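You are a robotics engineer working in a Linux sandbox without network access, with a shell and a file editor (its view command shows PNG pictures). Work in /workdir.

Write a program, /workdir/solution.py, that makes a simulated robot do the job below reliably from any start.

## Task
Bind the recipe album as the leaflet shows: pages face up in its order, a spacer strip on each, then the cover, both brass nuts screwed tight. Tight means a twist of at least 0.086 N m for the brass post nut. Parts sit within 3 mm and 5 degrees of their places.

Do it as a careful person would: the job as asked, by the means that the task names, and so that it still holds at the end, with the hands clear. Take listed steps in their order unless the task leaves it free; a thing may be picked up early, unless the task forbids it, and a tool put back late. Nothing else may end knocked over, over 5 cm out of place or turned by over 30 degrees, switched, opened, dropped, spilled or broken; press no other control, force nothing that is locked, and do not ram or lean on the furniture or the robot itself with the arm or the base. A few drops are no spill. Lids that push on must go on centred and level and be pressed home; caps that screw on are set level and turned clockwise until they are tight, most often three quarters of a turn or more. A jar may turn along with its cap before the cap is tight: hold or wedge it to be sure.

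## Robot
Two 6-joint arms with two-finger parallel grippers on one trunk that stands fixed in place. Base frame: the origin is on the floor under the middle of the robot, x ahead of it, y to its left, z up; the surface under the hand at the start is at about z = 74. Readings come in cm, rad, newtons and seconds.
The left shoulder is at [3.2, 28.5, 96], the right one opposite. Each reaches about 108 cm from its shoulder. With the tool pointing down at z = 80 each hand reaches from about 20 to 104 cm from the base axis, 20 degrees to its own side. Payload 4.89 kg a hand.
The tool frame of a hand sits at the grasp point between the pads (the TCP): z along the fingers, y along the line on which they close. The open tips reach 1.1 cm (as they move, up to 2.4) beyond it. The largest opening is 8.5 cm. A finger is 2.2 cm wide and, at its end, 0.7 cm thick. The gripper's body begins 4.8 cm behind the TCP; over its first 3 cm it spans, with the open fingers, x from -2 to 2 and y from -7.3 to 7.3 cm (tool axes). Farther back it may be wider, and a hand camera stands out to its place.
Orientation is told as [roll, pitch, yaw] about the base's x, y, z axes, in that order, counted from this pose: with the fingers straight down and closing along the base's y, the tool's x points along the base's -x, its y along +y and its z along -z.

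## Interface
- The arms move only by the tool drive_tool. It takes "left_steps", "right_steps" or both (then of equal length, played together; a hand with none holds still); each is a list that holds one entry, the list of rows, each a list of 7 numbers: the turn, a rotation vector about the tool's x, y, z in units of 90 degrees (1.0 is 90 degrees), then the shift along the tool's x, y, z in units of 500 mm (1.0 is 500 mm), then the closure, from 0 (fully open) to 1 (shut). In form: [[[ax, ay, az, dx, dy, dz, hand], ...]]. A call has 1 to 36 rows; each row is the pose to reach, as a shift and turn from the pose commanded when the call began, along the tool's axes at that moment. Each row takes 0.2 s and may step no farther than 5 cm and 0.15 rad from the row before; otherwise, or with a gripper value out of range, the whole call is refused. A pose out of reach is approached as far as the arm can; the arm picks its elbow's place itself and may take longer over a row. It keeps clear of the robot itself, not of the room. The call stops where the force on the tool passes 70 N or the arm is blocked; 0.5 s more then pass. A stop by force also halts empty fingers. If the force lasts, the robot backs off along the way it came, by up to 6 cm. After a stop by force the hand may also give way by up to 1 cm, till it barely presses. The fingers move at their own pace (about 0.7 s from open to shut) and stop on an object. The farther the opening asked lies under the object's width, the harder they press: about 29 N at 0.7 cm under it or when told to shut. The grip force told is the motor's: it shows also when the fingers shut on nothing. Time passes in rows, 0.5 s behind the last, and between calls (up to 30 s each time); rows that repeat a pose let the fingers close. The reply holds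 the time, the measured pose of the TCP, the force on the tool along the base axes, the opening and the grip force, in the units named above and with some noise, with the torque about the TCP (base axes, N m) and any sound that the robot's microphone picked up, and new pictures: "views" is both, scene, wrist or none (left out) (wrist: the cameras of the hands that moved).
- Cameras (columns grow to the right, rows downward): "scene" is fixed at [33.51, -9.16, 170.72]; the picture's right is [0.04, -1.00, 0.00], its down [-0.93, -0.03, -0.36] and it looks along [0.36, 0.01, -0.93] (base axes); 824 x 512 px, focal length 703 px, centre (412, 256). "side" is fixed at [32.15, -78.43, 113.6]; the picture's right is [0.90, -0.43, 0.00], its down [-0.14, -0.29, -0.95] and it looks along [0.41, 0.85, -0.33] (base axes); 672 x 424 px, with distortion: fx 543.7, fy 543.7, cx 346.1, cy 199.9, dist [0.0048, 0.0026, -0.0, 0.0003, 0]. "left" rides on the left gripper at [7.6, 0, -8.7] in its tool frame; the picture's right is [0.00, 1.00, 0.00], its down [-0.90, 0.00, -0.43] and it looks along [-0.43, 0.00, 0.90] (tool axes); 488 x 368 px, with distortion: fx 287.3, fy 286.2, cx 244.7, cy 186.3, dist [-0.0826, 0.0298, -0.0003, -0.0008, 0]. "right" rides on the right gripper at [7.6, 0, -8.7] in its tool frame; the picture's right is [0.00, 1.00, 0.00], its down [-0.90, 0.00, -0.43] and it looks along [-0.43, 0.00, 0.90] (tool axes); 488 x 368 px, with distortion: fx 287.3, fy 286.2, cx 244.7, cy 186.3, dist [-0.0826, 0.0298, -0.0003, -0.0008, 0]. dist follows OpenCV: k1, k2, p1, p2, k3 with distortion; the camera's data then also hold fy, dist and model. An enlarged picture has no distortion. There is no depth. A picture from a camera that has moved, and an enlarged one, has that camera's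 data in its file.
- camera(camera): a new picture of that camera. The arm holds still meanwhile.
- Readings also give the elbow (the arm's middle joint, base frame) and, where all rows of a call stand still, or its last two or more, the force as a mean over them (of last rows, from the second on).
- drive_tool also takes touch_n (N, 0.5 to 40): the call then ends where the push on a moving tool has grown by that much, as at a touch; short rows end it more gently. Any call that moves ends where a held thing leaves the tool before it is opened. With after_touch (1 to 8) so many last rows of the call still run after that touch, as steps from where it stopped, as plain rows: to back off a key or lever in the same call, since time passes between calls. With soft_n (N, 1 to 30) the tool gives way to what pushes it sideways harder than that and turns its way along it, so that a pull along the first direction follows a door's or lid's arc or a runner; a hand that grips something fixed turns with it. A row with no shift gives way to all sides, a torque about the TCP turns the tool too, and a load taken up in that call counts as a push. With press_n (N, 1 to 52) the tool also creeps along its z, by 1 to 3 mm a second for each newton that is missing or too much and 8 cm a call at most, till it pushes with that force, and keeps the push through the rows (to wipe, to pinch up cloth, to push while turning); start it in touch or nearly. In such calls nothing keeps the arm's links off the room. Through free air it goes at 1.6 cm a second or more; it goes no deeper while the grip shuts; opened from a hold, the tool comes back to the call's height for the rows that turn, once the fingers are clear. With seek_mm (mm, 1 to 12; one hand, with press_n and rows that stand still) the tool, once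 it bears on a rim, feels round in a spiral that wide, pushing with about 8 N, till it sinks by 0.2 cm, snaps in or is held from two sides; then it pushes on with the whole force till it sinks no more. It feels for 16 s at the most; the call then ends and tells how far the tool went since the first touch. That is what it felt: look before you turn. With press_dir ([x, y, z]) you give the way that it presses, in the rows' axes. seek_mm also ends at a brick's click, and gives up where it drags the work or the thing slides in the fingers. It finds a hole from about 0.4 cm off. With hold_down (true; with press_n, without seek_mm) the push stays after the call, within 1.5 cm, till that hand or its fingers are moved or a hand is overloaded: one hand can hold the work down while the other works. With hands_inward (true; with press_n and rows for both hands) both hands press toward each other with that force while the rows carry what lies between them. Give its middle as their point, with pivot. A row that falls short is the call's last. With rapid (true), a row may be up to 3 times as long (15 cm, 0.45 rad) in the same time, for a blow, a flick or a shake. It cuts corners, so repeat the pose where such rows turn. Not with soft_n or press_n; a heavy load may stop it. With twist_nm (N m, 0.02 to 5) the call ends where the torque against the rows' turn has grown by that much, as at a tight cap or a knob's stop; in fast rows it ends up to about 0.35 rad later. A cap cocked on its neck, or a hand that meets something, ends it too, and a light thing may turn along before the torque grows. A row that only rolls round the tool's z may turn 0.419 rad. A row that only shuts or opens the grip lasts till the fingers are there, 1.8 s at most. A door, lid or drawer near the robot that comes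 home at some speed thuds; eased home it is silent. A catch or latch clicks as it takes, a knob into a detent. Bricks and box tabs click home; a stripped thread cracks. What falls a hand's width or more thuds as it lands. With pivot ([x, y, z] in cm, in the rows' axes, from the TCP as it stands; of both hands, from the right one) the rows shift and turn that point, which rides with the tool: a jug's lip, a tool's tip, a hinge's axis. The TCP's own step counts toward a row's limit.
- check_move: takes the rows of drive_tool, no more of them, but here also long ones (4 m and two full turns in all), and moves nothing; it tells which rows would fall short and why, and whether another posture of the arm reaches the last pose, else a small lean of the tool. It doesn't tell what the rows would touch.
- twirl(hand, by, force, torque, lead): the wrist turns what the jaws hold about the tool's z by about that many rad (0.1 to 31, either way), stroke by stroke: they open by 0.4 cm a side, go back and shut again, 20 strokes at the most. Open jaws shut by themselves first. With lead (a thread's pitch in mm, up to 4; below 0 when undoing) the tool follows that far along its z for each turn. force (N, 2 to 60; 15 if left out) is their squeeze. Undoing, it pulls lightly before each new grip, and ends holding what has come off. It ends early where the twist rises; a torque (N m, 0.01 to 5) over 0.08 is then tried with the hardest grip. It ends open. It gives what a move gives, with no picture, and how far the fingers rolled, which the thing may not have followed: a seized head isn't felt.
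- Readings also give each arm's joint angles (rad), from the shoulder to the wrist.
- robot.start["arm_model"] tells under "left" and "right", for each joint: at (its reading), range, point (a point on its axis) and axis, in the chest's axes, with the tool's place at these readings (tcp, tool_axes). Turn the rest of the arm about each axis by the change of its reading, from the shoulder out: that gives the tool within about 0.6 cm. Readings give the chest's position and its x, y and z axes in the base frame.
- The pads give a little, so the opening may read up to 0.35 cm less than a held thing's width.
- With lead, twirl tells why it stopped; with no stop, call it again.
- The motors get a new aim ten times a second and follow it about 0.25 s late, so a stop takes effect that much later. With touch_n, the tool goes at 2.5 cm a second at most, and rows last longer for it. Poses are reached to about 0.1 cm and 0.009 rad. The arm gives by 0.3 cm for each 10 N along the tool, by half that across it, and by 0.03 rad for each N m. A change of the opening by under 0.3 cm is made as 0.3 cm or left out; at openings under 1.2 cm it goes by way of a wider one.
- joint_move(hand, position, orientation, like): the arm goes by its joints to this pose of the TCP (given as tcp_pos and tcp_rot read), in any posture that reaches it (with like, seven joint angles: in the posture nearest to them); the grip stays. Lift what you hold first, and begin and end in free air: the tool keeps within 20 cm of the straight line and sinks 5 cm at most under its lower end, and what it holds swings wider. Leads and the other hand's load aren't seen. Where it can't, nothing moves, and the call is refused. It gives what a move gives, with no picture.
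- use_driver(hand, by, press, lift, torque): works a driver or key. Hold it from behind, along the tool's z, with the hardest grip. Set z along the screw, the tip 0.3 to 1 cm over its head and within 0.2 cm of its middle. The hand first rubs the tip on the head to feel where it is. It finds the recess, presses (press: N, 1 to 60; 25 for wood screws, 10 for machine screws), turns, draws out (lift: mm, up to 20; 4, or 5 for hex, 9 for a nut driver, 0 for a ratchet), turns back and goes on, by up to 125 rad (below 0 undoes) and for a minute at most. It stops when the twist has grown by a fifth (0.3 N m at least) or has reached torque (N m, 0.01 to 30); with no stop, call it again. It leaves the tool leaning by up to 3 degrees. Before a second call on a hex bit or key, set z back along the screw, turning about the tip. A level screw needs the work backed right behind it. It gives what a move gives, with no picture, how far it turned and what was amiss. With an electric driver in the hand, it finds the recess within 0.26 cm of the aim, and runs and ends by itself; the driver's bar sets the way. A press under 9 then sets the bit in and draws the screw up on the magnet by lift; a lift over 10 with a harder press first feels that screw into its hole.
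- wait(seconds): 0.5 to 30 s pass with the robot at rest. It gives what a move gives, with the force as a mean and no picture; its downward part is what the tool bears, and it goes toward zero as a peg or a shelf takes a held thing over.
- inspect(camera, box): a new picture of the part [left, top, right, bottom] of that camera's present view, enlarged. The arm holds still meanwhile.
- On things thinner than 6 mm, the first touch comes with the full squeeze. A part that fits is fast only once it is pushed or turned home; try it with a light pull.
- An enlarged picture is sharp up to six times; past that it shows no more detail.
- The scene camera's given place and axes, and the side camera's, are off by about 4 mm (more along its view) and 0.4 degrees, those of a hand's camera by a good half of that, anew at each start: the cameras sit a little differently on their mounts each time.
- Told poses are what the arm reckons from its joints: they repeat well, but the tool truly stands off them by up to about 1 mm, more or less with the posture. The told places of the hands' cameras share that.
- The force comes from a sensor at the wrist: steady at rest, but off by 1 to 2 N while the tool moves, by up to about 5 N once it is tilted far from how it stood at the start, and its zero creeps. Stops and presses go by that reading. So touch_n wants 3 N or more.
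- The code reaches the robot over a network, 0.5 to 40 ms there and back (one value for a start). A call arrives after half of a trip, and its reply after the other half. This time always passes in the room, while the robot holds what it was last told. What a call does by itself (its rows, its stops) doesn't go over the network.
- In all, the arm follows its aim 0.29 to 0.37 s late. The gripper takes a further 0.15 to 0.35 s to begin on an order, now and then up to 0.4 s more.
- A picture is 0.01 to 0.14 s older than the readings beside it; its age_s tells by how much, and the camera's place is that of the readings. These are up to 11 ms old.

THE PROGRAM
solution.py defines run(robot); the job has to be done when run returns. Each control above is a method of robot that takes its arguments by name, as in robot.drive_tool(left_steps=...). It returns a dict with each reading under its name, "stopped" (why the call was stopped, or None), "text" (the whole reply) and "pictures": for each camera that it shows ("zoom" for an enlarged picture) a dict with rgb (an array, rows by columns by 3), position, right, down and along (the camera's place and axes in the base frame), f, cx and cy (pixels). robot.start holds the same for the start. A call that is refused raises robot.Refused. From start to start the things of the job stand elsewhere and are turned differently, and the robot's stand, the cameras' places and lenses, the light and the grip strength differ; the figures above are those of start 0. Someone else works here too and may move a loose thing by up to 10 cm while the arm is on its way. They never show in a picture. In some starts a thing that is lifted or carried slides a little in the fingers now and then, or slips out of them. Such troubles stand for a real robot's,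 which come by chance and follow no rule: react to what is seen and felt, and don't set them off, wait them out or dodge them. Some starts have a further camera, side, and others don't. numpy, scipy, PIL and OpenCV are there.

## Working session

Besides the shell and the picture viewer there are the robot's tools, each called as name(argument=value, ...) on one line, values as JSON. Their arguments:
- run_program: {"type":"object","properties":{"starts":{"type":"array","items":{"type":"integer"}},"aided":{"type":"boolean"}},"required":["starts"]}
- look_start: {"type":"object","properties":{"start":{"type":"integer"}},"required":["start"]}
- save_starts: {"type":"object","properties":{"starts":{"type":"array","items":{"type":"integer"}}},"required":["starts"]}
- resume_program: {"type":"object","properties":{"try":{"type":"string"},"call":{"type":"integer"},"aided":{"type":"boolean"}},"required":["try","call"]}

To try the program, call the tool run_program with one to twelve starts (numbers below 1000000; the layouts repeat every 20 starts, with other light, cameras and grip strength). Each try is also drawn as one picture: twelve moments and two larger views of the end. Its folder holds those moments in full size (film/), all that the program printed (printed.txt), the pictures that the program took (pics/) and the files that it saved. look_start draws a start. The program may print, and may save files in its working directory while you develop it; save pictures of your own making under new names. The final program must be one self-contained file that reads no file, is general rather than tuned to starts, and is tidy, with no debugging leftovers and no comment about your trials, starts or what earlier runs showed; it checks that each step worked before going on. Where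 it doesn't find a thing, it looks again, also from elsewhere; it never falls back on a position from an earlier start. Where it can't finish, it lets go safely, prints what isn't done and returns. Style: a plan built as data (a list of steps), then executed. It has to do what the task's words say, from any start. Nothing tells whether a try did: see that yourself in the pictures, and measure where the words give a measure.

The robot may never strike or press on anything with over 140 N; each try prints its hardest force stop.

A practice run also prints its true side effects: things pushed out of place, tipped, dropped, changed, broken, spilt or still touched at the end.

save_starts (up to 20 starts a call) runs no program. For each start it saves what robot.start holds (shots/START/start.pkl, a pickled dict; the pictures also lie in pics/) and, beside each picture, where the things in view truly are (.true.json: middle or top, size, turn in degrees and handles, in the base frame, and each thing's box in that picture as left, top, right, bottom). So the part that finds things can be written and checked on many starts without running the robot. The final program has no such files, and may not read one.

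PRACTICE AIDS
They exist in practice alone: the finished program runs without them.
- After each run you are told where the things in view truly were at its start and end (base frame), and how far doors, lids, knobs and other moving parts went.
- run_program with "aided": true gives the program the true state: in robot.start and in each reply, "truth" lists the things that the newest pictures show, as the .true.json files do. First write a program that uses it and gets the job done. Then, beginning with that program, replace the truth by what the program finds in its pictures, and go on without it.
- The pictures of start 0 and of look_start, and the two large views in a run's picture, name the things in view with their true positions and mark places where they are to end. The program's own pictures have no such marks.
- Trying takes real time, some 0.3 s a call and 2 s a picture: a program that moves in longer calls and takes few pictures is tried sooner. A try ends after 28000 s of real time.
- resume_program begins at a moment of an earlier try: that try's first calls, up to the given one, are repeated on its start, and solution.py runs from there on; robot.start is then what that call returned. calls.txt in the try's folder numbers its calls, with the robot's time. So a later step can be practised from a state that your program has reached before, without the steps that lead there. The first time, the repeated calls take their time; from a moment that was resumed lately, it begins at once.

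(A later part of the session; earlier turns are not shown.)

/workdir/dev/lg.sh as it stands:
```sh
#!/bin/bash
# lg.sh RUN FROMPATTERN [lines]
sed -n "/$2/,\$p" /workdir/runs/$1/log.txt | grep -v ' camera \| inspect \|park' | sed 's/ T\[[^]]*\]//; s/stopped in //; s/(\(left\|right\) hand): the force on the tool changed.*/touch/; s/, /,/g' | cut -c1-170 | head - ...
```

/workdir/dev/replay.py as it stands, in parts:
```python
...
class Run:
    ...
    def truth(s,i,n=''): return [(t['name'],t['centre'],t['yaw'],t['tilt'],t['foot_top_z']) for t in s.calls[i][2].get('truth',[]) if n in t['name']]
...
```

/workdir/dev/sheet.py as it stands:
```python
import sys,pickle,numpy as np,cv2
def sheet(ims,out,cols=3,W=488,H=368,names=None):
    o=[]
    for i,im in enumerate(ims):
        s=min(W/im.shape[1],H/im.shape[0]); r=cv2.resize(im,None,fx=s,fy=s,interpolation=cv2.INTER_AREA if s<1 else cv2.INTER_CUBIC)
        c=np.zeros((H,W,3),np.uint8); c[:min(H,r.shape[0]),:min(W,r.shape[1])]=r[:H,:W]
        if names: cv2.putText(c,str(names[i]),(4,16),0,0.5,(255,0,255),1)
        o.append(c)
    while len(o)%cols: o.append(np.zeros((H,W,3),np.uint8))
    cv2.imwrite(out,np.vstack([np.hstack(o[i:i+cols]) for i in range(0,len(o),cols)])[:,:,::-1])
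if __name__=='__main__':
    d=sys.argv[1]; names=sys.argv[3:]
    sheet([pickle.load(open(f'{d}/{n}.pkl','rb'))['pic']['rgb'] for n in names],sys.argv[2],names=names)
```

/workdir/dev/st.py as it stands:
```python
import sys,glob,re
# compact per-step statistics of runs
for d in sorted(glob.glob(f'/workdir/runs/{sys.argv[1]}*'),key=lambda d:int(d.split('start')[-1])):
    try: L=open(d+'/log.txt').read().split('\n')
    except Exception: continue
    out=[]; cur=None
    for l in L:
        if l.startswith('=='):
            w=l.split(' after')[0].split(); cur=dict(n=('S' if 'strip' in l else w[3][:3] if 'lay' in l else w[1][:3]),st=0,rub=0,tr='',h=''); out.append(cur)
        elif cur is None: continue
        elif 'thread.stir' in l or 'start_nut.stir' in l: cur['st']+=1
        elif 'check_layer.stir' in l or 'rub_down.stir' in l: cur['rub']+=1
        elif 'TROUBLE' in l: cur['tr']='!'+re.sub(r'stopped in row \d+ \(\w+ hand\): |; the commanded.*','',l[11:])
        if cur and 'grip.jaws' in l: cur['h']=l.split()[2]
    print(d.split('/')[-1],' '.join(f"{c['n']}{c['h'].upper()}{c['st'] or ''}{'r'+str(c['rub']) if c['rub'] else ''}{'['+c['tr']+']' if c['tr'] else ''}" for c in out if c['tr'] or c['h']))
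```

run_program(starts=[1,2,4,5,8,11,13,15,16,18,19,7], aided=true)

```text
start 1: the program ran to its end; ended at 747 s after 446 calls; force stops 0; side effects: none; picture: runs/016_start1/film.png
truly, at the start (base frame, cm): red recipe page middle [72.7, 29.0, 76.1], turned -90.0 degrees; spacer strip middle [55.5, 6.0, 76.0], turned -90.0 degrees; yellow recipe page middle [72.7, -17.0, 76.1], turned -90.0 degrees; spacer strip middle [51.0, 6.0, 76.0], turned -90.0 degrees; teal recipe page middle [53.3, 29.0, 76.1], turned -90.0 degrees; spacer strip middle [55.5, -17.0, 76.0], turned -90.0 degrees; pink recipe page middle [63.0, 29.0, 76.1], turned -90.0 degrees; spacer strip middle [51.0, -17.0, 76.0], turned -90.0 degrees; album title cover middle [63.5, -17.0, 76.0], turned -90.0 degrees; brass post nut middle [71.1, -6.7, 75.6], turned -76.0 degrees; brass post nut middle [63.8, -5.1, 75.6], turned 149.0 degrees; album back cover middle [64.0, 6.0, 77.9], turned -90.0 degrees; grey project board middle [63.0, 6.0, 75.5], turned -90.0 degrees
truly, at the end (base frame, cm): red recipe page middle [64.0, 5.9, 76.8], turned -90.0 degrees; spacer strip middle [66.0, 6.0, 76.9], turned -89.0 degrees; yellow recipe page middle [64.0, 6.0, 77.3], turned -90.0 degrees; spacer strip middle [66.0, 5.9, 77.4], turned -90.0 degrees; teal recipe page middle [64.1, 5.9, 77.8], turned -90.0 degrees; spacer strip middle [66.1, 6.0, 77.9], turned -90.0 degrees; pink recipe page middle [64.0, 5.9, 78.3], turned -90.0 degrees; spacer strip middle [66.1, 6.0, 78.4], turned -90.0 degrees; album title cover middle [64.1, 5.9, 78.6], turned -90.0 degrees; brass post nut middle [66.0, 10.9, 79.3], turned -5.0 degrees; brass post nut middle [66.1, 0.9, 79.3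], turned 168.0 degrees
The album is bound: red, yellow, teal, pink, the cover, both nuts tight.
clock 747.1 real 1296 calls 447

start 2: the program ran to its end; ended at 849 s after 513 calls; force stops 0; side effects: none; picture: runs/016_start2/film.png
truly, at the start (base frame, cm): red recipe page middle [72.7, 14.0, 76.1], turned -90.0 degrees; spacer strip middle [55.5, -9.0, 76.0], turned -90.0 degrees; yellow recipe page middle [72.7, -32.0, 76.1], turned -90.0 degrees; spacer strip middle [51.0, -9.0, 76.0], turned -90.0 degrees; teal recipe page middle [53.3, 14.0, 76.1], turned -90.0 degrees; spacer strip middle [55.5, -32.0, 76.0], turned -90.0 degrees; pink recipe page middle [63.0, 14.0, 76.1], turned -90.0 degrees; spacer strip middle [51.0, -32.0, 76.0], turned -90.0 degrees; album title cover middle [63.5, -32.0, 76.0], turned -90.0 degrees; brass post nut middle [71.3, 2.0, 75.6], turned -8.0 degrees; brass post nut middle [80.6, 1.7, 74.5], turned -114.0 degrees; album back cover middle [64.0, -9.0, 77.9], turned -90.0 degrees; grey project board middle [63.0, -9.0, 75.5], turned -90.0 degrees
truly, at the end (base frame, cm): red recipe page middle [64.0, -8.7, 76.8], turned -89.0 degrees; spacer strip middle [66.0, -8.6, 76.9], turned -89.0 degrees; yellow recipe page middle [64.0, -8.6, 77.3], turned -89.0 degrees; spacer strip middle [66.0, -8.6, 77.4], turned -89.0 degrees; teal recipe page middle [64.1, -8.7, 77.8], turned -89.0 degrees; spacer strip middle [66.0, -8.6, 77.9], turned -89.0 degrees; pink recipe page middle [64.1, -8.6, 78.3], turned -89.0 degrees; spacer strip middle [66.1, -8.6, 78.4], turned -89.0 degrees; album title cover middle [64.1, -8.6, 78.6], turned -89.0 degrees; brass post nut middle [66.1, -13.6,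 79.3], turned 68.0 degrees; brass post nut middle [66.0, -3.6, 79.3], turned 151.0 degrees
Trying to lay a strip on the pink page: no spacer strip is in view.
Trying to lay a strip on the pink page: no spacer strip is in view.
The album is bound: red, yellow, teal, pink, the cover, both nuts tight.
clock 849.1 real 1366 calls 514

start 4: the program ran to its end; ended at 836 s after 468 calls; force stops 0; side effects: none; picture: runs/016_start4/film.png
truly, at the start (base frame, cm): red recipe page middle [72.7, 24.0, 76.1], turned -90.0 degrees; spacer strip middle [55.5, 1.0, 76.0], turned -90.0 degrees; yellow recipe page middle [72.7, -22.0, 76.1], turned -90.0 degrees; spacer strip middle [51.0, 1.0, 76.0], turned -90.0 degrees; teal recipe page middle [53.3, 24.0, 76.1], turned -90.0 degrees; spacer strip middle [55.5, -22.0, 76.0], turned -90.0 degrees; pink recipe page middle [63.0, 24.0, 76.1], turned -90.0 degrees; spacer strip middle [51.0, -22.0, 76.0], turned -90.0 degrees; album title cover middle [63.5, -22.0, 76.0], turned -90.0 degrees; brass post nut middle [63.1, -9.4, 75.6], turned 180.0 degrees; brass post nut middle [79.7, 9.2, 74.8], turned 93.0 degrees; album back cover middle [64.0, 1.0, 77.9], turned -90.0 degrees; grey project board middle [63.0, 1.0, 75.5], turned -90.0 degrees; album leaflet middle [92.2, 0.3, 87.3], turned -90.0 degrees
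truly, at the end (base frame, cm): red recipe page middle [64.0, 0.9, 76.8], turned -90.0 degrees; spacer strip middle [66.0, 1.0, 76.9], turned -90.0 degrees; yellow recipe page middle [64.1, 1.0, 77.3], turned -90.0 degrees; spacer strip middle [66.0, 0.9, 77.4], turned -90.0 degrees; teal recipe page middle [63.9, 1.0, 77.8], turned -90.0 degrees; spacer strip middle [66.0, 1.0, 77.9], turned -91.0 degrees; pink recipe page middle [63.9, 0.9, 78.3], turned -90.0 degrees; spacer strip middle [66.0, 1.0, 78.4], turned -90.0 degrees; album title cover middle [64.0, 1.0, 78.7], turned -90.0 degrees; brass post nut middle [66.0, -4.1, 79.3], turned -179.0 degrees; brass post nut middle [66.0, 5.9, 79.4], turned -158.0 degrees; album back cover middle [64.0, 0.9, 77.9], turned -90.0 degrees; grey project board middle [63.0, 1.0, 75.5], turned -90.0 degrees; album leaflet middle [92.2, 0.3, 87.3], turned -90.0 degrees
Trying to screw a nut onto the left post: the left hand was stopped in row 5 (left hand): the held thing left the tool; the commanded pose is now the measured one.
Trying to tighten the left nut: the nut is not tight yet.
Trying to tighten the left nut: the nut is not tight yet.
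Trying to tighten the left nut: the nut is not tight yet.
Not done: tighten the left nut; check the left nut; check the album with the hands clear.
clock 836.4 real 1414 calls 469

start 5: the program ran to its end; ended at 809 s after 450 calls; force stops 0; side effects: none; picture: runs/016_start5/film.png
truly, at the start (base frame, cm): red recipe page middle [72.7, 24.0, 76.1], turned -90.0 degrees; spacer strip middle [55.5, 1.0, 76.0], turned -90.0 degrees; yellow recipe page middle [72.7, -22.0, 76.1], turned -90.0 degrees; spacer strip middle [51.0, 1.0, 76.0], turned -90.0 degrees; teal recipe page middle [53.3, 24.0, 76.1], turned -90.0 degrees; spacer strip middle [55.5, -22.0, 76.0], turned -90.0 degrees; pink recipe page middle [63.0, 24.0, 76.1], turned -90.0 degrees; spacer strip middle [51.0, -22.0, 76.0], turned -90.0 degrees; album title cover middle [63.5, -22.0, 76.0], turned -90.0 degrees; brass post nut middle [75.5, -6.8, 75.6], turned -91.0 degrees; brass post nut middle [79.7, 0.0, 74.5], turned -130.0 degrees; album back cover middle [64.0, 1.0, 77.9], turned -90.0 degrees; grey project board middle [63.0, 1.0, 75.5], turned -90.0 degrees; album leaflet middle [92.0, 1.0, 87.3], turned -90.0 degrees
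truly, at the end (base frame, cm): red recipe page middle [64.0, 1.0, 76.8], turned -89.0 degrees; spacer strip middle [66.0, 1.1, 76.9], turned -89.0 degrees; yellow recipe page middle [64.0, 1.1, 77.3], turned -89.0 degrees; spacer strip middle [65.9, 1.1, 77.4], turned -89.0 degrees; teal recipe page middle [63.9, 1.1, 77.8], turned -89.0 degrees; spacer strip middle [66.0, 1.1, 77.9], turned -89.0 degrees; pink recipe page middle [64.0, 1.1, 78.3], turned -89.0 degrees; spacer strip middle [66.0, 1.2, 78.4], turned -89.0 degrees; album title cover middle [64.0, 1.1, 78.7], turned -89.0 degrees; brass post nut middle [66.0, -3.9, 79.3], turned -16.0 degrees; brass post nut middle [65.9, 6.1, 79.3], turned 123.0 degrees
The album is bound: red, yellow, teal, pink, the cover, both nuts tight.
clock 809.4 real 1401 calls 451

start 8: the program ran to its end; ended at 873 s after 519 calls; force stops 0; side effects: none; picture: runs/016_start8/film.png
truly, at the start (base frame, cm): red recipe page middle [72.7, 34.0, 76.1], turned -90.0 degrees; spacer strip middle [55.5, 11.0, 76.0], turned -90.0 degrees; yellow recipe page middle [72.7, -12.0, 76.1], turned -90.0 degrees; spacer strip middle [51.0, 11.0, 76.0], turned -90.0 degrees; teal recipe page middle [53.3, 34.0, 76.1], turned -90.0 degrees; spacer strip middle [55.5, -12.0, 76.0], turned -90.0 degrees; pink recipe page middle [63.0, 34.0, 76.1], turned -90.0 degrees; spacer strip middle [51.0, -12.0, 76.0], turned -90.0 degrees; album title cover middle [63.5, -12.0, 76.0], turned -90.0 degrees; brass post nut middle [69.6, 22.7, 75.6], turned 94.0 degrees; brass post nut middle [81.1, 8.8, 74.5], turned 128.0 degrees; album back cover middle [64.0, 11.0, 77.9], turned -90.0 degrees; grey project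 board middle [63.0, 11.0, 75.5], turned -90.0 degrees
truly, at the end (base frame, cm): red recipe page middle [64.0, 11.0, 76.8], turned -90.0 degrees; spacer strip middle [66.0, 11.0, 76.9], turned -90.0 degrees; yellow recipe page middle [64.0, 10.9, 77.3], turned -90.0 degrees; spacer strip middle [66.0, 11.0, 77.4], turned -90.0 degrees; teal recipe page middle [64.0, 10.9, 77.8], turned -89.0 degrees; spacer strip middle [66.1, 11.0, 77.9], turned -89.0 degrees; pink recipe page middle [64.0, 10.9, 78.3], turned -89.0 degrees; spacer strip middle [66.0, 11.0, 78.4], turned -90.0 degrees; album title cover middle [64.1, 11.0, 78.6], turned -90.0 degrees; brass post nut middle [66.1, 5.9, 79.3], turned -7.0 degrees; brass post nut middle [66.0, 15.9, 79.3], turned 119.0 degrees; stamped yellow t-shirt middle [48.1, -83.0, 74.2], its own corners (two of the hem, then the upper outer ends) [[25.0, -66.3, 74.2], [25.0, -99.6, 74.2], [59.6, -108.2, 74.3], [59.6, -57.8, 74.3]], the middle of its top edge [68.4, -83.0, 74.2], 100% lying open
The album is bound: red, yellow, teal, pink, the cover, both nuts tight.
clock 873.2 real 1420 calls 520

start 11: the program ran to its end; ended at 541 s after 346 calls; force stops 0; side effects: none; picture: runs/016_start11/film.png
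truly, at the start (base frame, cm): red recipe page middle [72.7, 24.0, 76.1], turned -90.0 degrees; spacer strip middle [55.5, 1.0, 76.0], turned -90.0 degrees; yellow recipe page middle [72.7, -22.0, 76.1], turned -90.0 degrees; spacer strip middle [51.0, 1.0, 76.0], turned -90.0 degrees; teal recipe page middle [53.3, 24.0, 76.1], turned -90.0 degrees; spacer strip middle [55.5, -22.0, 76.0], turned -90.0 degrees; pink recipe page middle [63.0, 24.0, 76.1], turned -90.0 degrees; spacer strip middle [51.0, -22.0, 76.0], turned -90.0 degrees; album title cover middle [63.5, -22.0, 76.0], turned -90.0 degrees; brass post nut middle [79.2, 17.6, 74.5], turned -30.0 degrees; brass post nut middle [65.1, -9.6, 75.6], turned -135.0 degrees; album back cover middle [64.0, 1.0, 77.9], turned -90.0 degrees; grey project board middle [63.0, 1.0, 75.5], turned -90.0 degrees; album leaflet middle [92.0, 1.0, 87.3], turned -90.0 degrees
truly, at the end (base frame, cm): red recipe page middle [64.0, 0.9, 76.8], turned -90.0 degrees; spacer strip middle [66.0, 1.0, 76.9], turned -89.0 degrees; yellow recipe page middle [64.0, 0.9, 77.3], turned -90.0 degrees; spacer strip middle [66.0, 0.9, 77.4], turned -90.0 degrees; teal recipe page middle [63.9, 0.9, 77.8], turned -90.0 degrees; spacer strip middle [66.0, 0.9, 77.9], turned -89.0 degrees; pink recipe page middle [64.0, 0.9, 78.3], turned -90.0 degrees; spacer strip middle [65.9, 1.0, 78.4], turned -90.0 degrees; album title cover middle [68.8, -12.0, 76.3], turned -98.0 degrees; brass post nut middle [79.2, 17.6, 74.5], turned -30.0 degrees; brass post nut middle [65.1, -9.6, 75.6], turned -135.0 degrees; album back cover middle [64.0, 0.9, 77.9], turned -90.0 degrees; grey project board middle [63.0, 1.0, 75.5], turned -90.0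 degrees; album leaflet middle [92.0, 1.0, 87.3], turned -90.0 degrees
Trying to lay the cover: the right hand was stopped in row 5 (right hand): the held thing left the tool; the commanded pose is now the measured one.
Trying to lay the cover: the right hand did not get a proper hold.
Trying to lay the cover: the title cover is not where it was.
Not done: lay the cover; screw a nut onto the right post; tighten the right nut; check the right nut; screw a nut onto the left post; tighten the left nut; check the left nut; check the album with the hands clear.
clock 540.5 real 716 calls 347

start 13: the program ran to its end; ended at 233 s after 149 calls; force stops 0; side effects: none; picture: runs/016_start13/film.png
truly, at the start (base frame, cm): red recipe page middle [72.7, 24.0, 76.1], turned -90.0 degrees; spacer strip middle [55.5, 1.0, 76.0], turned -90.0 degrees; yellow recipe page middle [72.7, -22.0, 76.1], turned -90.0 degrees; spacer strip middle [51.0, 1.0, 76.0], turned -90.0 degrees; teal recipe page middle [53.3, 24.0, 76.1], turned -90.0 degrees; spacer strip middle [55.5, -22.0, 76.0], turned -90.0 degrees; pink recipe page middle [63.0, 24.0, 76.1], turned -90.0 degrees; spacer strip middle [51.0, -22.0, 76.0], turned -90.0 degrees; album title cover middle [63.5, -22.0, 76.0], turned -90.0 degrees; brass post nut middle [60.7, 11.3, 75.6], turned -39.0 degrees; brass post nut middle [74.7, -10.3, 75.6], turned 38.0 degrees; album back cover middle [64.0, 1.0, 77.9], turned -90.0 degrees; grey project board middle [63.0, 1.0, 75.5], turned -90.0 degrees; album leaflet middle [91.7, 5.6, 87.3], turned -89.0 degrees
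truly, at the end (base frame, cm): red recipe page middle [64.1, 0.9, 76.8], turned -90.0 degrees; spacer strip middle [55.6, 0.9, 76.0], turned -90.0 degrees; yellow recipe page middle [72.7, -22.0, 76.1], turned -90.0 degrees; spacer strip middle [51.0, 1.0, 76.0], turned -90.0 degrees; teal recipe page middle [53.3, 24.0, 76.1], turned -90.0 degrees; spacer strip middle [55.5, -22.0, 76.0], turned -90.0 degrees; pink recipe page middle [63.0, 24.0, 76.1], turned -90.0 degrees; spacer strip middle [51.0, -22.0, 76.0], turned -90.0 degrees; album title cover middle [63.5, -22.0, 76.0], turned -90.0 degrees; brass post nut middle [60.7, 11.3, 75.6], turned -39.0 degrees; brass post nut middle [74.7, -10.3, 75.6], turned 38.0 degrees; grey project board middle [63.0, 1.0, 75.5], turned -90.0 degrees; album back cover middle [64.1, 0.9, 77.9], turned -90.0 degrees; album leaflet middle [91.7, 5.6, 87.3], turned -89.0 degrees
Trying to lay a strip on the red page: the spacer strip has slipped.
Trying to lay a strip on the red page: the spacer strip has slipped.
Trying to lay a strip on the red page: the spacer strip has slipped.
Not done: lay a strip on the red page; lay the yellow page; lay a strip on the yellow page; lay the teal page; lay a strip on the teal page; lay the pink page; lay a strip on the pink page; lay the cover; screw a nut onto the right post; tighten the right nut; check the right nut; screw a nut onto the left post; tighten the left nut; check the left nut; check the album with the hands clear.
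clock 232.7 real 288 calls 150

start 15: the program ran to its end; ended at 482 s after 254 calls; force stops 0; side effects: ra strip2 is still touched; picture: runs/016_start15/film.png
truly, at the start (base frame, cm): red recipe page middle [72.7, 24.0, 76.1], turned -90.0 degrees; spacer strip middle [55.5, 1.0, 76.0], turned -90.0 degrees; yellow recipe page middle [72.7, -22.0, 76.1], turned -90.0 degrees; spacer strip middle [51.0, 1.0, 76.0], turned -90.0 degrees; teal recipe page middle [53.3, 24.0, 76.1], turned -90.0 degrees; spacer strip middle [55.5, -22.0, 76.0], turned -90.0 degrees; pink recipe page middle [63.0, 24.0, 76.1], turned -90.0 degrees; spacer strip middle [51.0, -22.0, 76.0], turned -90.0 degrees; album title cover middle [63.5, -22.0, 76.0], turned -90.0 degrees; brass post nut middle [79.6, 13.5, 74.8], turned -99.0 degrees; brass post nut middle [69.6, 2.8, 75.6], turned -6.0 degrees; album back cover middle [64.0, 1.0, 77.9], turned -90.0 degrees; grey project board middle [63.0, 1.0, 75.5], turned -90.0 degrees; album leaflet middle [91.9, -7.8, 87.3], turned -92.0 degrees
truly, at the end (base frame, cm): red recipe page middle [64.1, 1.0, 76.8], turned -90.0 degrees; spacer strip middle [66.0, 1.0, 76.9], turned -90.0 degrees; yellow recipe page middle [72.7, -22.0, 76.1], turned -90.0 degrees; spacer strip middle [66.0, 1.0, 77.2], turned -90.0 degrees; teal recipe page middle [53.3, 24.0, 76.1], turned -90.0 degrees; spacer strip middle [66.0, 1.0, 77.4], turned -90.0 degrees; pink recipe page middle [63.0, 24.0, 76.1], turned -90.0 degrees; spacer strip middle [51.0, -22.0, 76.0], turned -90.0 degrees; album title cover middle [63.5, -22.0, 76.0], turned -90.0 degrees; brass post nut middle [79.6, 13.5, 74.8], turned -99.0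 degrees; brass post nut middle [69.6, 2.8, 75.6], turned -6.0 degrees; album back cover middle [64.0, 0.9, 77.9], turned -90.0 degrees; grey project board middle [63.0, 1.0, 75.5], turned -90.0 degrees; album leaflet middle [91.9, -7.8, 87.3], turned -92.0 degrees
Trying to lay a strip on the red page: the spacer strip does not go down.
Trying to lay a strip on the red page: the spacer strip does not go down.
Trying to lay a strip on the red page: the spacer strip does not go down.
Not done: lay a strip on the red page; lay the yellow page; lay a strip on the yellow page; lay the teal page; lay a strip on the teal page; lay the pink page; lay a strip on the pink page; lay the cover; screw a nut onto the right post; tighten the right nut; check the right nut; screw a nut onto the left post; tighten the left nut; check the left nut; check the album with the hands clear.
clock 482.2 real 921 calls 255

start 16: the program ran to its end; ended at 907 s after 508 calls; force stops 0; side effects: none; picture: runs/016_start16/film.png
truly, at the start (base frame, cm): red recipe page middle [82.7, 29.0, 76.1], turned -90.0 degrees; spacer strip middle [65.5, 6.0, 76.0], turned -90.0 degrees; yellow recipe page middle [82.7, -17.0, 76.1], turned -90.0 degrees; spacer strip middle [61.0, 6.0, 76.0], turned -90.0 degrees; teal recipe page middle [63.3, 29.0, 76.1], turned -90.0 degrees; spacer strip middle [65.5, -17.0, 76.0], turned -90.0 degrees; pink recipe page middle [73.0, 29.0, 76.1], turned -90.0 degrees; spacer strip middle [61.0, -17.0, 76.0], turned -90.0 degrees; album title cover middle [73.5, -17.0, 76.0], turned -90.0 degrees; brass post nut middle [81.3, 7.6, 75.6], turned 89.0 degrees; brass post nut middle [89.5, -1.1, 74.5], turned 46.0 degrees; album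 back cover middle [74.0, 6.0, 77.9], turned -90.0 degrees; grey project board middle [73.0, 6.0, 75.5], turned -90.0 degrees
truly, at the end (base frame, cm): red recipe page middle [74.0, 5.8, 76.8], turned -90.0 degrees; spacer strip middle [76.0, 5.8, 76.9], turned -90.0 degrees; yellow recipe page middle [74.0, 5.8, 77.3], turned -90.0 degrees; spacer strip middle [76.0, 5.8, 77.4], turned -90.0 degrees; teal recipe page middle [74.1, 5.8, 77.8], turned -90.0 degrees; spacer strip middle [76.1, 5.8, 77.9], turned -90.0 degrees; pink recipe page middle [74.0, 5.8, 78.3], turned -90.0 degrees; spacer strip middle [76.0, 5.9, 78.4], turned -90.0 degrees; album title cover middle [74.1, 5.9, 78.6], turned -90.0 degrees; brass post nut middle [76.1, 0.8, 79.3], turned -11.0 degrees; brass post nut middle [76.0, 10.8, 79.3], turned -59.0 degrees
The album is bound: red, yellow, teal, pink, the cover, both nuts tight.
clock 907.3 real 1719 calls 509

start 18: the program ran to its end; ended at 504 s after 312 calls; force stops 0; side effects: none; picture: runs/016_start18/film.png
truly, at the start (base frame, cm): red recipe page middle [82.7, 19.0, 76.1], turned -90.0 degrees; spacer strip middle [65.5, -4.0, 76.0], turned -90.0 degrees; yellow recipe page middle [82.7, -27.0, 76.1], turned -90.0 degrees; spacer strip middle [61.0, -4.0, 76.0], turned -90.0 degrees; teal recipe page middle [63.3, 19.0, 76.1], turned -90.0 degrees; spacer strip middle [65.5, -27.0, 76.0], turned -90.0 degrees; pink recipe page middle [73.0, 19.0, 76.1], turned -90.0 degrees; spacer strip middle [61.0, -27.0, 76.0], turned -90.0 degrees; album title cover middle [73.5, -27.0, 76.0], turned -90.0 degrees; brass post nut middle [90.9, 12.9, 74.8], turned -10.0 degrees; brass post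 nut middle [87.8, -9.9, 75.6], turned -172.0 degrees; album back cover middle [74.0, -4.0, 77.9], turned -90.0 degrees; grey project board middle [73.0, -4.0, 75.5], turned -90.0 degrees
truly, at the end (base frame, cm): red recipe page middle [74.1, -4.0, 76.8], turned -89.0 degrees; spacer strip middle [76.2, -3.9, 76.9], turned -89.0 degrees; yellow recipe page middle [74.1, -3.9, 77.3], turned -89.0 degrees; spacer strip middle [76.1, -3.9, 77.4], turned -89.0 degrees; teal recipe page middle [74.2, -3.9, 77.8], turned -89.0 degrees; spacer strip middle [76.2, -3.9, 77.9], turned -89.0 degrees; pink recipe page middle [74.2, -3.9, 78.3], turned -89.0 degrees; spacer strip middle [76.1, -3.9, 78.4], turned -89.0 degrees; album title cover middle [68.6, -27.0, 75.7], turned -90.0 degrees; brass post nut middle [90.9, 12.9, 74.8], turned -10.0 degrees; brass post nut middle [88.0, -9.8, 75.6], turned -172.0 degrees
Trying to lay the cover: the right hand did not get a proper hold.
Trying to lay the cover: no title cover is in view.
Trying to lay the cover: no title cover is in view.
Not done: lay the cover; screw a nut onto the right post; tighten the right nut; check the right nut; screw a nut onto the left post; tighten the left nut; check the left nut; check the album with the hands clear.
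clock 502.3 real 650 calls 313

start 19: the program ran to its end; ended at 705 s after 444 calls; force stops 0; side effects: none; picture: runs/016_start19/film.png
truly, at the start (base frame, cm): red recipe page middle [82.7, 34.0, 76.1], turned -90.0 degrees; spacer strip middle [65.5, 11.0, 76.0], turned -90.0 degrees; yellow recipe page middle [82.7, -12.0, 76.1], turned -90.0 degrees; spacer strip middle [61.0, 11.0, 76.0], turned -90.0 degrees; teal recipe page middle [63.3, 34.0, 76.1], turned -90.0 degrees; spacer strip middle [65.5, -12.0, 76.0], turned -90.0 degrees; pink recipe page middle [73.0, 34.0, 76.1], turned -90.0 degrees; spacer strip middle [61.0, -12.0, 76.0], turned -90.0 degrees; album title cover middle [73.5, -12.0, 76.0], turned -90.0 degrees; brass post nut middle [91.8, 30.1, 74.8], turned 48.0 degrees; brass post nut middle [81.5, 1.9, 75.6], turned 150.0 degrees; album back cover middle [74.0, 11.0, 77.9], turned -90.0 degrees; grey project board middle [73.0, 11.0, 75.5], turned -90.0 degrees
truly, at the end (base frame, cm): red recipe page middle [74.0, 10.9, 76.8], turned -90.0 degrees; spacer strip middle [76.0, 10.9, 76.9], turned -90.0 degrees; yellow recipe page middle [73.9, 11.0, 77.3], turned -90.0 degrees; spacer strip middle [75.9, 10.9, 77.4], turned -90.0 degrees; teal recipe page middle [74.0, 10.9, 77.8], turned -90.0 degrees; spacer strip middle [75.9, 10.9, 77.9], turned -90.0 degrees; pink recipe page middle [74.0, 10.9, 78.3], turned -90.0 degrees; spacer strip middle [76.0, 11.0, 78.4], turned -90.0 degrees; album title cover middle [73.9, 11.0, 78.7], turned -90.0 degrees; brass post nut middle [91.8, 30.1, 74.8], turned 48.0 degrees; brass post nut middle [76.0, 5.9, 79.3], turned 51.0 degrees; album leaflet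 middle [101.9, 11.2, 87.3], turned -91.0 degrees; album back cover middle [73.9, 10.9, 77.9], turned -90.0 degrees; grey project board middle [73.0, 11.0, 75.5], turned -90.0 degrees
Trying to lay the cover: the right hand did not get a proper hold.
Trying to screw a nut onto the left post: the nut lies where the fingers can't get at it.
Trying to screw a nut onto the left post: the nut lies where the fingers can't get at it.
Trying to screw a nut onto the left post: the nut lies where the fingers can't get at it.
Not done: screw a nut onto the left post; tighten the left nut; check the left nut; check the album with the hands clear.
clock 705.3 real 1147 calls 445

start 7: the program ran to its end; ended at 657 s after 401 calls; force stops 0; side effects: none; picture: runs/016_start7/film.png
truly, at the start (base frame, cm): red recipe page middle [72.7, 24.0, 76.1], turned -90.0 degrees; spacer strip middle [55.5, 1.0, 76.0], turned -90.0 degrees; yellow recipe page middle [72.7, -22.0, 76.1], turned -90.0 degrees; spacer strip middle [51.0, 1.0, 76.0], turned -90.0 degrees; teal recipe page middle [53.3, 24.0, 76.1], turned -90.0 degrees; spacer strip middle [55.5, -22.0, 76.0], turned -90.0 degrees; pink recipe page middle [63.0, 24.0, 76.1], turned -90.0 degrees; spacer strip middle [51.0, -22.0, 76.0], turned -90.0 degrees; album title cover middle [63.5, -22.0, 76.0], turned -90.0 degrees; brass post nut middle [60.5, 14.2, 75.6], turned -87.0 degrees; brass post nut middle [75.5, 3.3, 75.6], turned -14.0 degrees; album back cover middle [64.0, 1.0, 77.9], turned -90.0 degrees; grey project board middle [63.0, 1.0, 75.5], turned -90.0 degrees; album leaflet middle [91.6, -9.5, 87.3], turned -90.0 degrees
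truly, at the end (base frame, cm): red recipe page middle [64.1, 1.1, 76.8], turned -90.0 degrees; spacer strip middle [66.1, 1.1, 76.9], turned -90.0 degrees; yellow recipe page middle [64.1, 1.1, 77.3], turned -90.0 degrees; spacer strip middle [66.1, 1.1, 77.4], turned -90.0 degrees; teal recipe page middle [64.2, 1.1, 77.8], turned -90.0 degrees; spacer strip middle [66.1, 1.1, 77.9], turned -90.0 degrees; pink recipe page middle [64.2, 1.1, 78.3], turned -90.0 degrees; spacer strip middle [66.1, 1.1, 78.4], turned -90.0 degrees; album title cover middle [64.1, 1.1, 78.7], turned -90.0 degrees; brass post nut middle [66.1, -3.9, 79.7], turned -87.0 degrees; brass post nut middle [75.5, 3.3, 75.6], turned -14.0 degrees; album back cover middle [64.1, 1.1, 77.9], turned -90.0 degrees; grey project board middle [63.1, 1.0, 75.5], turned -90.0 degrees; album leaflet middle [91.6, -9.5, 87.3], turned -90.0 degrees
Trying to lay the cover: the right hand did not get a proper hold.
Trying to lay the cover: the right hand did not get a proper hold.
Trying to tighten the right nut: the nut is not tight yet.
Trying to tighten the right nut: the nut is not tight yet.
Trying to tighten the right nut: the nut is not tight yet.
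Not done: tighten the right nut; check the right nut; screw a nut onto the left post; tighten the left nut; check the left nut; check the album with the hands clear.
clock 656.8 real 1070 calls 402
```

```bash
cd /workdir; python3 dev/st.py 016 | cut -c1-260; for s in 18 7; do dev/lg.sh 016_start$s 'lay the cover' 16 | grep -v 'sight\|overview\|rise'; done
```

```text
016_start1 redL1 SL1 yelR1 SL1 teaL1 SR1 pinL2 SR1 covR1 scrR scrR1
016_start2 redL1 SR1 yelR1 SR1 teaL1 SR1 pinL1 S[!no spacer strip is in view] S[!no spacer strip is in view] SR1 covR1 scrR scrR
016_start4 redL1 SL1 yelR3 SL4 teaL1 SR1 pinL1 SR1 covR1 scrR scrL[!the left hand was the held thing left the tool] scrL1 tig[!the nut is not tight yet] tig[!the nut is not tight yet] tig[!the nut is not tight yet]
016_start5 redL1 SL1 yelR2 SL1 teaL1 SR1 pinL2 SR1 covR1 scrR scrL
016_start7 redL1 SL1 yelR1 SL1 teaL1 SR2 pinL3 SR2 covR[!the right hand did not get a proper hold] covR[!the right hand did not get a proper hold] covR1 scrL tig[!the nut is not tight yet] tig[!the nut is not tight yet] tig[!the nut is not tight yet]
016_start8 redL1 SL1 yelR1 SL1 teaL1 SR1 pinL1 SR1 covR1 scrL scrL
016_start11 redL1 SL1 yelR2 SL3 teaL1 SR1 pinL2 SR1 covR[!the right hand was the held thing left the tool] covR[!the right hand did not get a proper hold] cov[!the title cover is not where it was]
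016_start13 redL2r1 SL[!the spacer strip has slipped] SL[!the spacer strip has slipped] SL[!the spacer strip has slipped]
016_start15 redL1 SL1r8[!the spacer strip does not go down] SL1r8[!the spacer strip does not go down] SR3r8[!the spacer strip does not go down]
016_start16 redL2 SL4r1 yelR2 SL1 teaL1 SR3 pinL4 SR1 covR1 scrL scrL
016_start18 redL1 SR1 yelR1 SR1 teaL1 SR1 pinL1 SR1 covR[!the right hand did not get a proper hold] cov[!no title cover is in view] cov[!no title cover is in view]
016_start19 redL1 SL3r1 yelR1 SL1 teaL1 SR1 pinL3 SR1 covR[!the right hand did not get a proper hold] covR1 scrL scr[!the nut lies where the fingers can't get at it] scr[!the nut lies where the fingers can't get at it] scr[!the nut lies where the fingers can't
== lay the cover after call 293 clock 476.5 real 612
    > fit_album [74.07 -3.93 76.53] r[0.  0.  0.5] mount [ 0.21 -0.13 -0.08] r[-0.2  0.1 -0. ]
  #303 491.8 r take_sheet.move p[73.78,-26.78,83.73] r[0.001,0.0,1.581] F[0.5,0.5,-0.3] op 8.53 
    > fit_sheet title cover zs0.02 [ 73.59 -27.    76.13] r[ 0. -0. -0.] guess [ 73.73 -26.78  76.13] r[0.  0.  0.4]
    > fit_sheet title cover zs0.02 None guess [ 73.73 -26.78  75.33] r[0.  0.  0.4]
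    > fit_sheet title cover zs1.0 [ 73.59 -27.    76.14] r[ 0.1 -0.3 -0. ] guess [ 73.73 -26.78  76.13] r[0.  0.  0.4]
  #305 493.2 r take_sheet.move p[73.64,-26.92,79.4] r[0.0,0.0,1.573] F[0.1,0.2,0.2] op 6.45 
  #306 494.9 r take_sheet.feel p[73.67,-27.0,77.9] r[0.0,0.0,1.573] F[0.0,-0.2,0.1] op 6.45 
  #307 496.8 r grip.jaws p[73.48,-26.99,77.88] r[0.004,-0.003,1.572] F[-2.0,-0.2,0.3] op 4.15 STOP row 1 (right hand): the held thing left the tool; the commanded pose is
!! TROUBLE the right hand did not get a proper hold
  #308 497.9 r release.jaws p[73.48,-27.03,77.86] r[0.002,-0.003,1.572] F[0.6,-0.1,0.2] op 5.05 
== lay the cover after call 305 clock 477.8 real 682
    > fit_album [64.21  1.08 76.56] r[ 0.   0.  -0.2] mount [ 0.01 -0.18  0.29] r[0.  0.2 0.1]
  #315 492.6 r take_sheet.move p[63.71,-21.85,83.81] r[0.0,0.002,1.619] F[-0.6,0.4,0.2] op 8.53 
    > fit_sheet title cover zs0.02 [ 63.62 -22.06  76.16] r[ 0.   0.  -0.2] guess [ 63.7  -21.83  76.16] r[0. 0. 3.]
    > fit_sheet title cover zs0.02 None guess [ 63.7  -21.83  75.36] r[0. 0. 3.]
    > fit_sheet title cover zs1.0 [ 63.63 -22.07  76.21] r[-0.2  0.1 -0.2] guess [ 63.7  -21.83  76.16] r[0. 0. 3.]
  #317 493.9 r take_sheet.move p[63.6,-22.07,79.4] r[0.001,0.003,1.567] F[-0.1,0.6,0.6] op 6.4 
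  #318 495.6 r take_sheet.feel p[63.61,-22.05,77.93] r[0.0,0.003,1.567] F[-0.1,0.7,0.6] op 6.4 
  #319 501.3 r grip.jaws p[63.69,-22.05,78.2] r[0.001,0.003,1.567] F[-0.5,0.4,6.8] op 4.8 
!! TROUBLE the right hand did not get a proper hold
  #320 503.0 r release.jaws p[63.71,-22.05,78.16] r[0.001,0.003,1.567] F[-0.1,0.4,0.6] op 5.68 
```

```bash
cd /workdir && for s in 4 7; do grep 'start_nut.feel\|run_down\|tighten\|check_nut' runs/016_start$s/log.txt | sed 's/stopped in //; s/the commanded.*//; s/, /,/g; s/(left hand): the//' | grep -v '^==' | cut -c1-160 | tail -$((s==4?17:8)); echo; done; grep -h 'feel_height y' runs/016_start15/log.txt | awk '{printf "%s/%s ", $6,$8}'; python3 - <<'P'
import sys; sys.path.insert(0,'dev')
from replay import *
r=Run('016_start4')
for c in r.calls:
    if c[0]=='twirl': print(c[2]['text'][-420:].replace('\n',' | ')); print()
P
```

```text
  #395 667.5 r check_nut.jaws p[65.99,-4.02,83.57] r[-0.011,0.003,-0.787] F[0.0,0.5,-0.4] T[-0.06,-0.03,-0.02] op 0.0 
  #442 733.4 l start_nut.feel p[66.04,5.95,82.04] r[0.002,0.0,-1.572] F[0.6,-0.1,-0.3] T[-0.01,0.11,0.03] op 1.56 STOP row 9  force on the tool changed by as mu
  #444 738.2 l start_nut.feel p[66.03,5.96,81.78] r[0.002,0.0,-1.575] F[0.2,0.6,-0.8] T[-0.1,0.01,0.01] op 1.56 STOP row 6  force on the tool changed by as much
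  #445 740.1 l run_down.roll p[66.04,5.97,81.76] r[-0.002,0.004,3.042] F[0.4,1.5,-0.8] T[-0.16,0.02,0.04] op 1.56 
  #447 745.7 l run_down.roll p[65.97,5.91,81.75] r[-0.002,0.0,2.555] F[-0.2,0.2,-0.7] T[-0.01,-0.02,0.01] op 2.49 
  #449 751.5 l run_down.roll p[65.99,5.9,81.71] r[0.0,0.005,3.037] F[0.1,0.9,-1.1] T[-0.08,0.01,0.01] op 1.56 
  #451 756.7 l run_down.roll p[65.99,5.89,81.7] r[-0.002,-0.004,2.546] F[-0.3,0.2,-0.9] T[-0.03,-0.03,0.01] op 2.49 
  #453 763.1 l run_down.roll p[66.0,5.92,81.64] r[0.0,0.002,3.031] F[1.0,0.8,-1.1] T[-0.08,0.1,0.03] op 1.56 
  #455 768.3 l run_down.roll p[66.0,5.94,81.64] r[0.0,-0.002,2.548] F[0.2,0.1,-1.3] T[-0.01,0.03,0.02] op 2.49 
  #457 774.4 l run_down.roll p[65.99,5.91,81.55] r[0.0,0.003,3.04] F[-0.5,1.3,-0.9] T[-0.11,-0.09,0.02] op 1.56 
  #459 779.4 l run_down.roll p[65.98,5.91,81.53] r[-0.003,0.0,2.548] F[-0.1,0.3,-0.9] T[-0.04,-0.01,0.02] op 2.49 
  #461 785.0 l run_down.roll p[66.04,5.96,81.47] r[-0.002,0.002,3.032] F[0.3,0.9,-0.8] T[-0.1,-0.01,0.03] op 1.56 
  #463 790.0 l run_down.roll p[66.03,5.96,81.45] r[-0.003,-0.005,2.548] F[0.1,0.0,-0.8] T[0.01,0.01,0.02] op 2.49 
  #465 792.7 l run_down.roll p[66.03,5.96,81.44] r[-0.003,-0.003,1.909] F[-0.9,-0.1,-0.8] T[0.03,-0.11,0.01] op 1.59 STOP row 5  torque grew by the amount asked
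  #466 801.4 l action.tighten p[66.05,5.92,81.4] r[0.003,0.003,-1.066] F[-0.3,0.0,-0.3] T[0.01,-0.05,0.0] op 2.52 
  #467 819.3 l action.tighten p[66.05,5.93,81.36] r[0.003,0.005,-1.979] F[0.3,0.4,-0.9] T[-0.06,0.05,0.02] op 2.49 
  #468 836.4 l action.tighten p[66.04,5.89,81.36] r[-0.002,0.003,-2.885] F[0.0,0.0,-1.0] T[0.01,0.0,0.01] op 2.49 

  #393 604.5 l start_nut.feel p[66.2,-3.81,81.82] r[-0.003,0.002,-1.548] F[-0.3,-0.4,1.3] T[0.07,0.03,0.03] op 1.59 STOP row 11  force on the tool changed by as
  #394 607.0 l run_down.roll p[66.23,-3.9,81.85] r[-0.002,-0.002,2.904] F[0.8,-3.3,1.0] T[0.03,0.06,0.04] op 1.59 
  #396 612.1 l run_down.roll p[66.18,-3.89,81.78] r[0.003,-0.003,2.431] F[0.3,-0.5,0.7] T[0.05,0.07,0.02] op 2.52 
  #398 614.8 l run_down.roll p[66.17,-3.91,81.79] r[0.003,-0.004,2.215] F[1.1,-0.6,0.5] T[0.08,0.17,0.08] op 1.59 STOP row 4  torque grew by the amount asked; 
  #399 623.4 l action.tighten p[66.13,-3.89,81.76] r[0.0,0.002,-0.765] F[0.4,-0.6,0.6] T[0.08,0.11,0.03] op 2.56 
  #400 640.6 l action.tighten p[66.13,-3.92,81.78] r[-0.004,-0.002,-1.675] F[0.7,-0.4,0.8] T[0.05,0.15,0.05] op 2.52 
  #401 656.8 l action.tighten p[66.12,-3.9,81.75] r[-0.009,-0.005,-2.58] F[0.6,-0.8,0.8] T[0.1,0.11,0.02] op 2.52 

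-0.04/0.00 0.05/0.00 0.17/0.20 0.19/0.20 0.69/0.50 0.69/0.50 0.67/0.50 0.72/0.50 0.67/0.50 0.68/0.50 0.71/0.50 0.69/0.50 0.76/0.50 0.78/0.50 0.77/0.50 0.77/0.50 0.75/0.50 0.77/0.50 0.76/0.50 0.78/0.50 1.05/0.50 1.06/0.50 1.06/0.50 1.06/0.50 1.07/0.50 1.07/0.50 1.07/0.50 1.07/0.50 right_mean force: [0.29, 0.39, -0.37] | right_wrist_torque: [-0.05, -0.02, -0.01] | right_opening: 2.49 | right_grasp_force: 0.1 | right_joint angles: [0.375, 0.714, 0.0, 1.464, 2.168, 1.571, 1.161] | right_elbow: [31.71, -31.19, 128.1] | chest position: [-0.0, -0.0, 95.99] | chest axes: [[1.0, 0.0, 0.0], [0.0, 1.0, 0.0], [0.0, 0.0, 1.0]] | fingers rolled: 0.454 | strokes: 2 | stopped: the twist at the wrist rose to the torque asked for

: [0.004, 0.0, 1.567] | right_contact_force: [0.1, 1.2, -0.6] | right_mean force: [0.24, 0.8, -0.62] | right_wrist_torque: [-0.18, 0.03, -0.01] | right_opening: 8.49 | right_grasp_force: 0.0 | right_joint angles: [-0.449, -0.222, 0.0, 2.192, 1.969, 1.573, -2.016] | right_elbow: [-2.09, -37.3, 137.52] | chest position: [-0.0, -0.0, 95.99] | chest axes: [[1.0, 0.0, 0.0], [0.0, 1.0, 0.0], [0.0, 0.0, 1.0]] | fingers rolled: 3.002 | strokes: 2

ot: [0.004, 0.0, 1.567] | right_contact_force: [0.6, 1.1, -0.6] | right_mean force: [0.27, 0.8, -0.59] | right_wrist_torque: [-0.14, 0.1, 0.01] | right_opening: 8.49 | right_grasp_force: 0.1 | right_joint angles: [-0.449, -0.222, 0.0, 2.192, 1.969, 1.573, -2.016] | right_elbow: [-2.09, -37.3, 137.52] | chest position: [-0.0, -0.0, 95.99] | chest axes: [[1.0, 0.0, 0.0], [0.0, 1.0, 0.0], [0.0, 0.0, 1.0]] | fingers rolled: 3.002 | strokes: 3

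t: [0.004, 0.0, 1.567] | right_contact_force: [0.1, 0.9, -0.4] | right_mean force: [0.33, 0.86, -0.56] | right_wrist_torque: [-0.12, 0.03, 0.0] | right_opening: 8.49 | right_grasp_force: 0.1 | right_joint angles: [-0.449, -0.222, 0.0, 2.192, 1.969, 1.573, -2.016] | right_elbow: [-2.09, -37.3, 137.52] | chest position: [-0.0, -0.0, 95.99] | chest axes: [[1.0, 0.0, 0.0], [0.0, 1.0, 0.0], [0.0, 0.0, 1.0]] | fingers rolled: 3.002 | strokes: 2
```

```bash
cd /workdir && dev/lg.sh 016_start15 'lay a strip' 42 | grep -v 'sight\|overview\|rise\|feel_height.move\|> feel' | tail -22; python3 - <<'P'
import sys; sys.path.insert(0,'dev')
from replay import *
r=Run('016_start15')
for i in range(75,175):
    if r.calls[i][0] in('camera',): print(i,r.calls[i][1]['camera'],[t[1:] for t in r.truth(i) if abs(t[1][0]-65)<1.5 and abs(t[1][1]-1)<2])
P
```

```text
    > fit_sheet spacer strip zs0.02 [55.48  1.06 76.15] r[ 0.1 -0.  -0.1] guess [55.54  1.12 76.16] r[0. 0. 0.]
    > fit_sheet spacer strip zs0.02 None guess [55.54  1.12 75.36] r[0. 0. 0.]
    > fit_sheet spacer strip zs1.0 [55.48  1.06 76.28] r[ 1.1  0.1 -0.1] guess [55.54  1.12 76.16] r[0. 0. 0.]
  #88 133.6 l take_sheet.move p[55.46,1.06,79.49] r[0.0,-0.003,-1.573] F[0.5,-0.6,-0.2] op 2.37 
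  #89 135.2 l take_sheet.feel p[55.45,1.06,78.0] r[0.0,-0.003,-1.573] F[0.8,-0.3,-0.6] op 2.37 
  #90 136.4 l grip.jaws p[55.44,1.06,78.01] r[0.0,-0.003,-1.573] F[0.7,-0.2,-0.4] op 1.41 
  #92 139.6 l thread.move p[68.85,6.04,82.64] r[0.0,-0.003,-1.573] F[0.4,-0.3,-0.7] op 1.41 
    > fit_sheet spacer strip zs0.1 [68.86  6.02 80.84] r[ 0.1  0.  -0.2] guess [68.88  6.04 80.79] r[ 0.1 -0.  -0.1]
  #94 141.1 l thread.move p[66.08,0.97,82.55] r[0.0,-0.003,-1.573] F[1.1,-0.4,-0.4] op 1.41 
  #95 144.1 l lower_to.feel p[66.07,1.04,81.09] r[0.0,-0.003,-1.573] F[0.5,-0.5,0.1] op 1.41 
  #96 147.0 l thread.stir p[66.1,1.09,81.08] r[0.0,-0.003,-1.573] F[0.9,-0.4,-0.4] op 1.41 
  #97 150.0 l lower_to.feel p[66.09,1.03,79.46] r[0.0,-0.003,-1.573] F[0.9,-0.7,-0.2] op 1.41 
  #98 151.2 l release.jaws p[66.09,1.03,79.46] r[0.0,-0.003,-1.573] F[0.9,-0.3,-0.5] op 2.29 
  #100 154.4 l check_layer.jaws p[66.07,1.03,83.59] r[0.0,-0.003,-1.573] F[0.8,0.1,0.0] op 8.51 
    > fit_sheet spacer strip zs0.5 [66.08  1.04 77.52] r[-0.5  0.1 -0.1] guess [66.11  1.03 77.  ] r[0. 0. 0.]
  #102 156.1 l check_layer.jaws p[66.07,1.03,83.59] r[0.0,-0.003,-1.573] F[1.1,-0.2,-0.5] op 0.0 
  #104 160.5 l feel_height.feel p[66.09,-2.19,79.61] r[0.0,-0.003,-1.573] F[0.2,-0.1,1.1] op 0.0 STOP row 15 touch
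  #105 165.1 l check_layer.stir p[66.04,-2.13,79.57] r[-0.002,-0.002,-1.573] F[-1.4,0.5,2.1] op 0.0 
  #108 170.8 l feel_height.feel p[66.14,4.18,79.61] r[0.0,-0.003,-1.573] F[0.3,0.0,0.9] op 0.0 STOP row 14 touch
  #109 175.4 l check_layer.stir p[66.05,4.27,79.57] r[0.0,-0.005,-1.573] F[-1.0,-1.3,1.8] op 0.0 
  #112 181.3 l feel_height.feel p[66.05,-2.21,79.59] r[0.0,-0.003,-1.573] F[0.5,0.2,0.9] op 0.0 STOP row 15 touch
  #113 185.9 l check_layer.stir p[66.03,-2.16,79.57] r[-0.002,-0.002,-1.573] F[-0.8,1.0,2.6] op 0.0 
79 scene [([64.1, 1.0, 76.8], -90.0, 0, [76.5, 77.0])]
82 left [([64.1, 1.0, 76.8], -90.0, 0, [76.5, 77.0]), ([64.1, 1.0, 77.9], -90.0, 0, [76.3, 79.6])]
87 left [([64.1, 1.0, 76.8], -90.0, 0, [76.5, 77.0]), ([64.1, 1.0, 77.9], -90.0, 0, [76.3, 79.6])]
93 left [([64.1, 1.0, 76.8], -90.0, 0, [76.5, 77.0]), ([64.1, 1.0, 77.9], -90.0, 0, [76.3, 79.6])]
101 left [([64.0, 1.0, 76.8], -90.0, 0, [76.5, 77.0]), ([66.1, 1.0, 77.0], -90.0, 10, [76.7, 77.3]), ([64.1, 1.0, 77.9], -90.0, 0, [76.3, 79.6])]
136 scene [([64.1, 0.9, 76.8], -90.0, 0, [76.5, 77.0]), ([66.1, 0.9, 77.0], -90.0, 11, [76.7, 77.3])]
139 left [([64.1, 0.9, 76.8], -90.0, 0, [76.5, 77.0]), ([66.1, 0.9, 77.0], -90.0, 11, [76.7, 77.3]), ([64.1, 1.0, 77.9], -90.0, 0, [76.3, 79.6])]
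144 left [([64.1, 0.9, 76.8], -90.0, 0, [76.5, 77.0]), ([66.1, 0.9, 77.0], -90.0, 11, [76.7, 77.3]), ([64.1, 1.0, 77.9], -90.0, 0, [76.3, 79.6])]
150 left [([64.1, 0.9, 76.8], -90.0, 0, [76.5, 77.0]), ([66.1, 0.9, 77.0], -90.0, 11, [76.7, 77.3]), ([64.1, 1.0, 77.9], -90.0, 0, [76.3, 79.6])]
158 left [([64.0, 0.9, 76.8], -90.0, 0, [76.5, 77.0]), ([66.0, 0.9, 76.9], -89.0, 0, [76.7, 77.0]), ([66.1, 0.9, 77.2], -89.0, 0, [77.0, 77.3]), ([64.0, 0.9, 77.9], -89.0, 0, [76.3, 79.6])]
```

```bash
cd /workdir && grep -n 'camera .* thread\|TROUBLE' runs/016_start13/log.txt | head -4; grep -B3 'no spacer' runs/016_start2/log.txt | grep camera; grep -B3 'no title' runs/016_start18/log.txt | grep camera;  dev/lg.sh 016_start11 'lay the cover' 70 | grep 'fit_sheet\|grip\|take_sheet.feel' | tail -8; grep 'camera .* take_sheet' runs/016_start11/log.txt | tail -2; grep 'examine' runs/016_start19/log.txt | grep 'camera\|insp' | tail -4; grep locate_nut runs/016_start19/log.txt | tail -1;  grep locate_leaf runs/016_start19/log.txt
```

```text
81:  #62 camera left thread
134:  #103 camera left thread
136:!! TROUBLE the spacer strip has slipped
163:  #124 camera left thread
  #265 camera scene overview
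  #266 camera scene overview
  #311 camera scene overview
  #312 camera scene overview
    > fit_sheet title cover zs0.02 None guess [ 68.33 -12.48  76.07] r[ 0.  0. -6.]
    > fit_sheet title cover zs0.02 None guess [ 68.33 -12.48  75.27] r[ 0.  0. -6.]
    > fit_sheet title cover zs1.0 [ 67.9  -12.26  77.3 ] r[12.4  5.8 -2.5] guess [ 68.33 -12.48  76.07] r[ 0.  0. -6.]
  #333 523.9 r take_sheet.feel p[68.13,-12.65,78.97] r[0.112,-0.211,1.517] F[0.2,-0.1,0.6] op 6.4 
  #334 525.2 r grip.jaws p[68.13,-12.65,78.97] r[0.112,-0.211,1.517] F[0.2,0.2,0.4] op 4.6 
    > fit_sheet title cover zs0.02 None guess [ 68.93 -11.88  76.07] r[ 0.  0. -9.]
    > fit_sheet title cover zs0.02 None guess [ 68.93 -11.88  75.27] r[ 0.  0. -9.]
    > fit_sheet title cover zs1.0 None guess [ 68.93 -11.88  76.07] r[ 0.  0. -9.]
  #331 camera right take_sheet
  #346 camera right take_sheet
  #440 camera left examine_nut
  #441 inspect left examine_nut
  #443 camera left examine_nut
  #444 inspect left examine_nut
    > locate_nut [91.75 30.11 74.81] axis [-0.77  0.64 -0.01] near [91.84 29.66 75.35]
    > locate_leaflet [91.84 11.47 74.05] r[ -0.7 -60.   -1.1]
```

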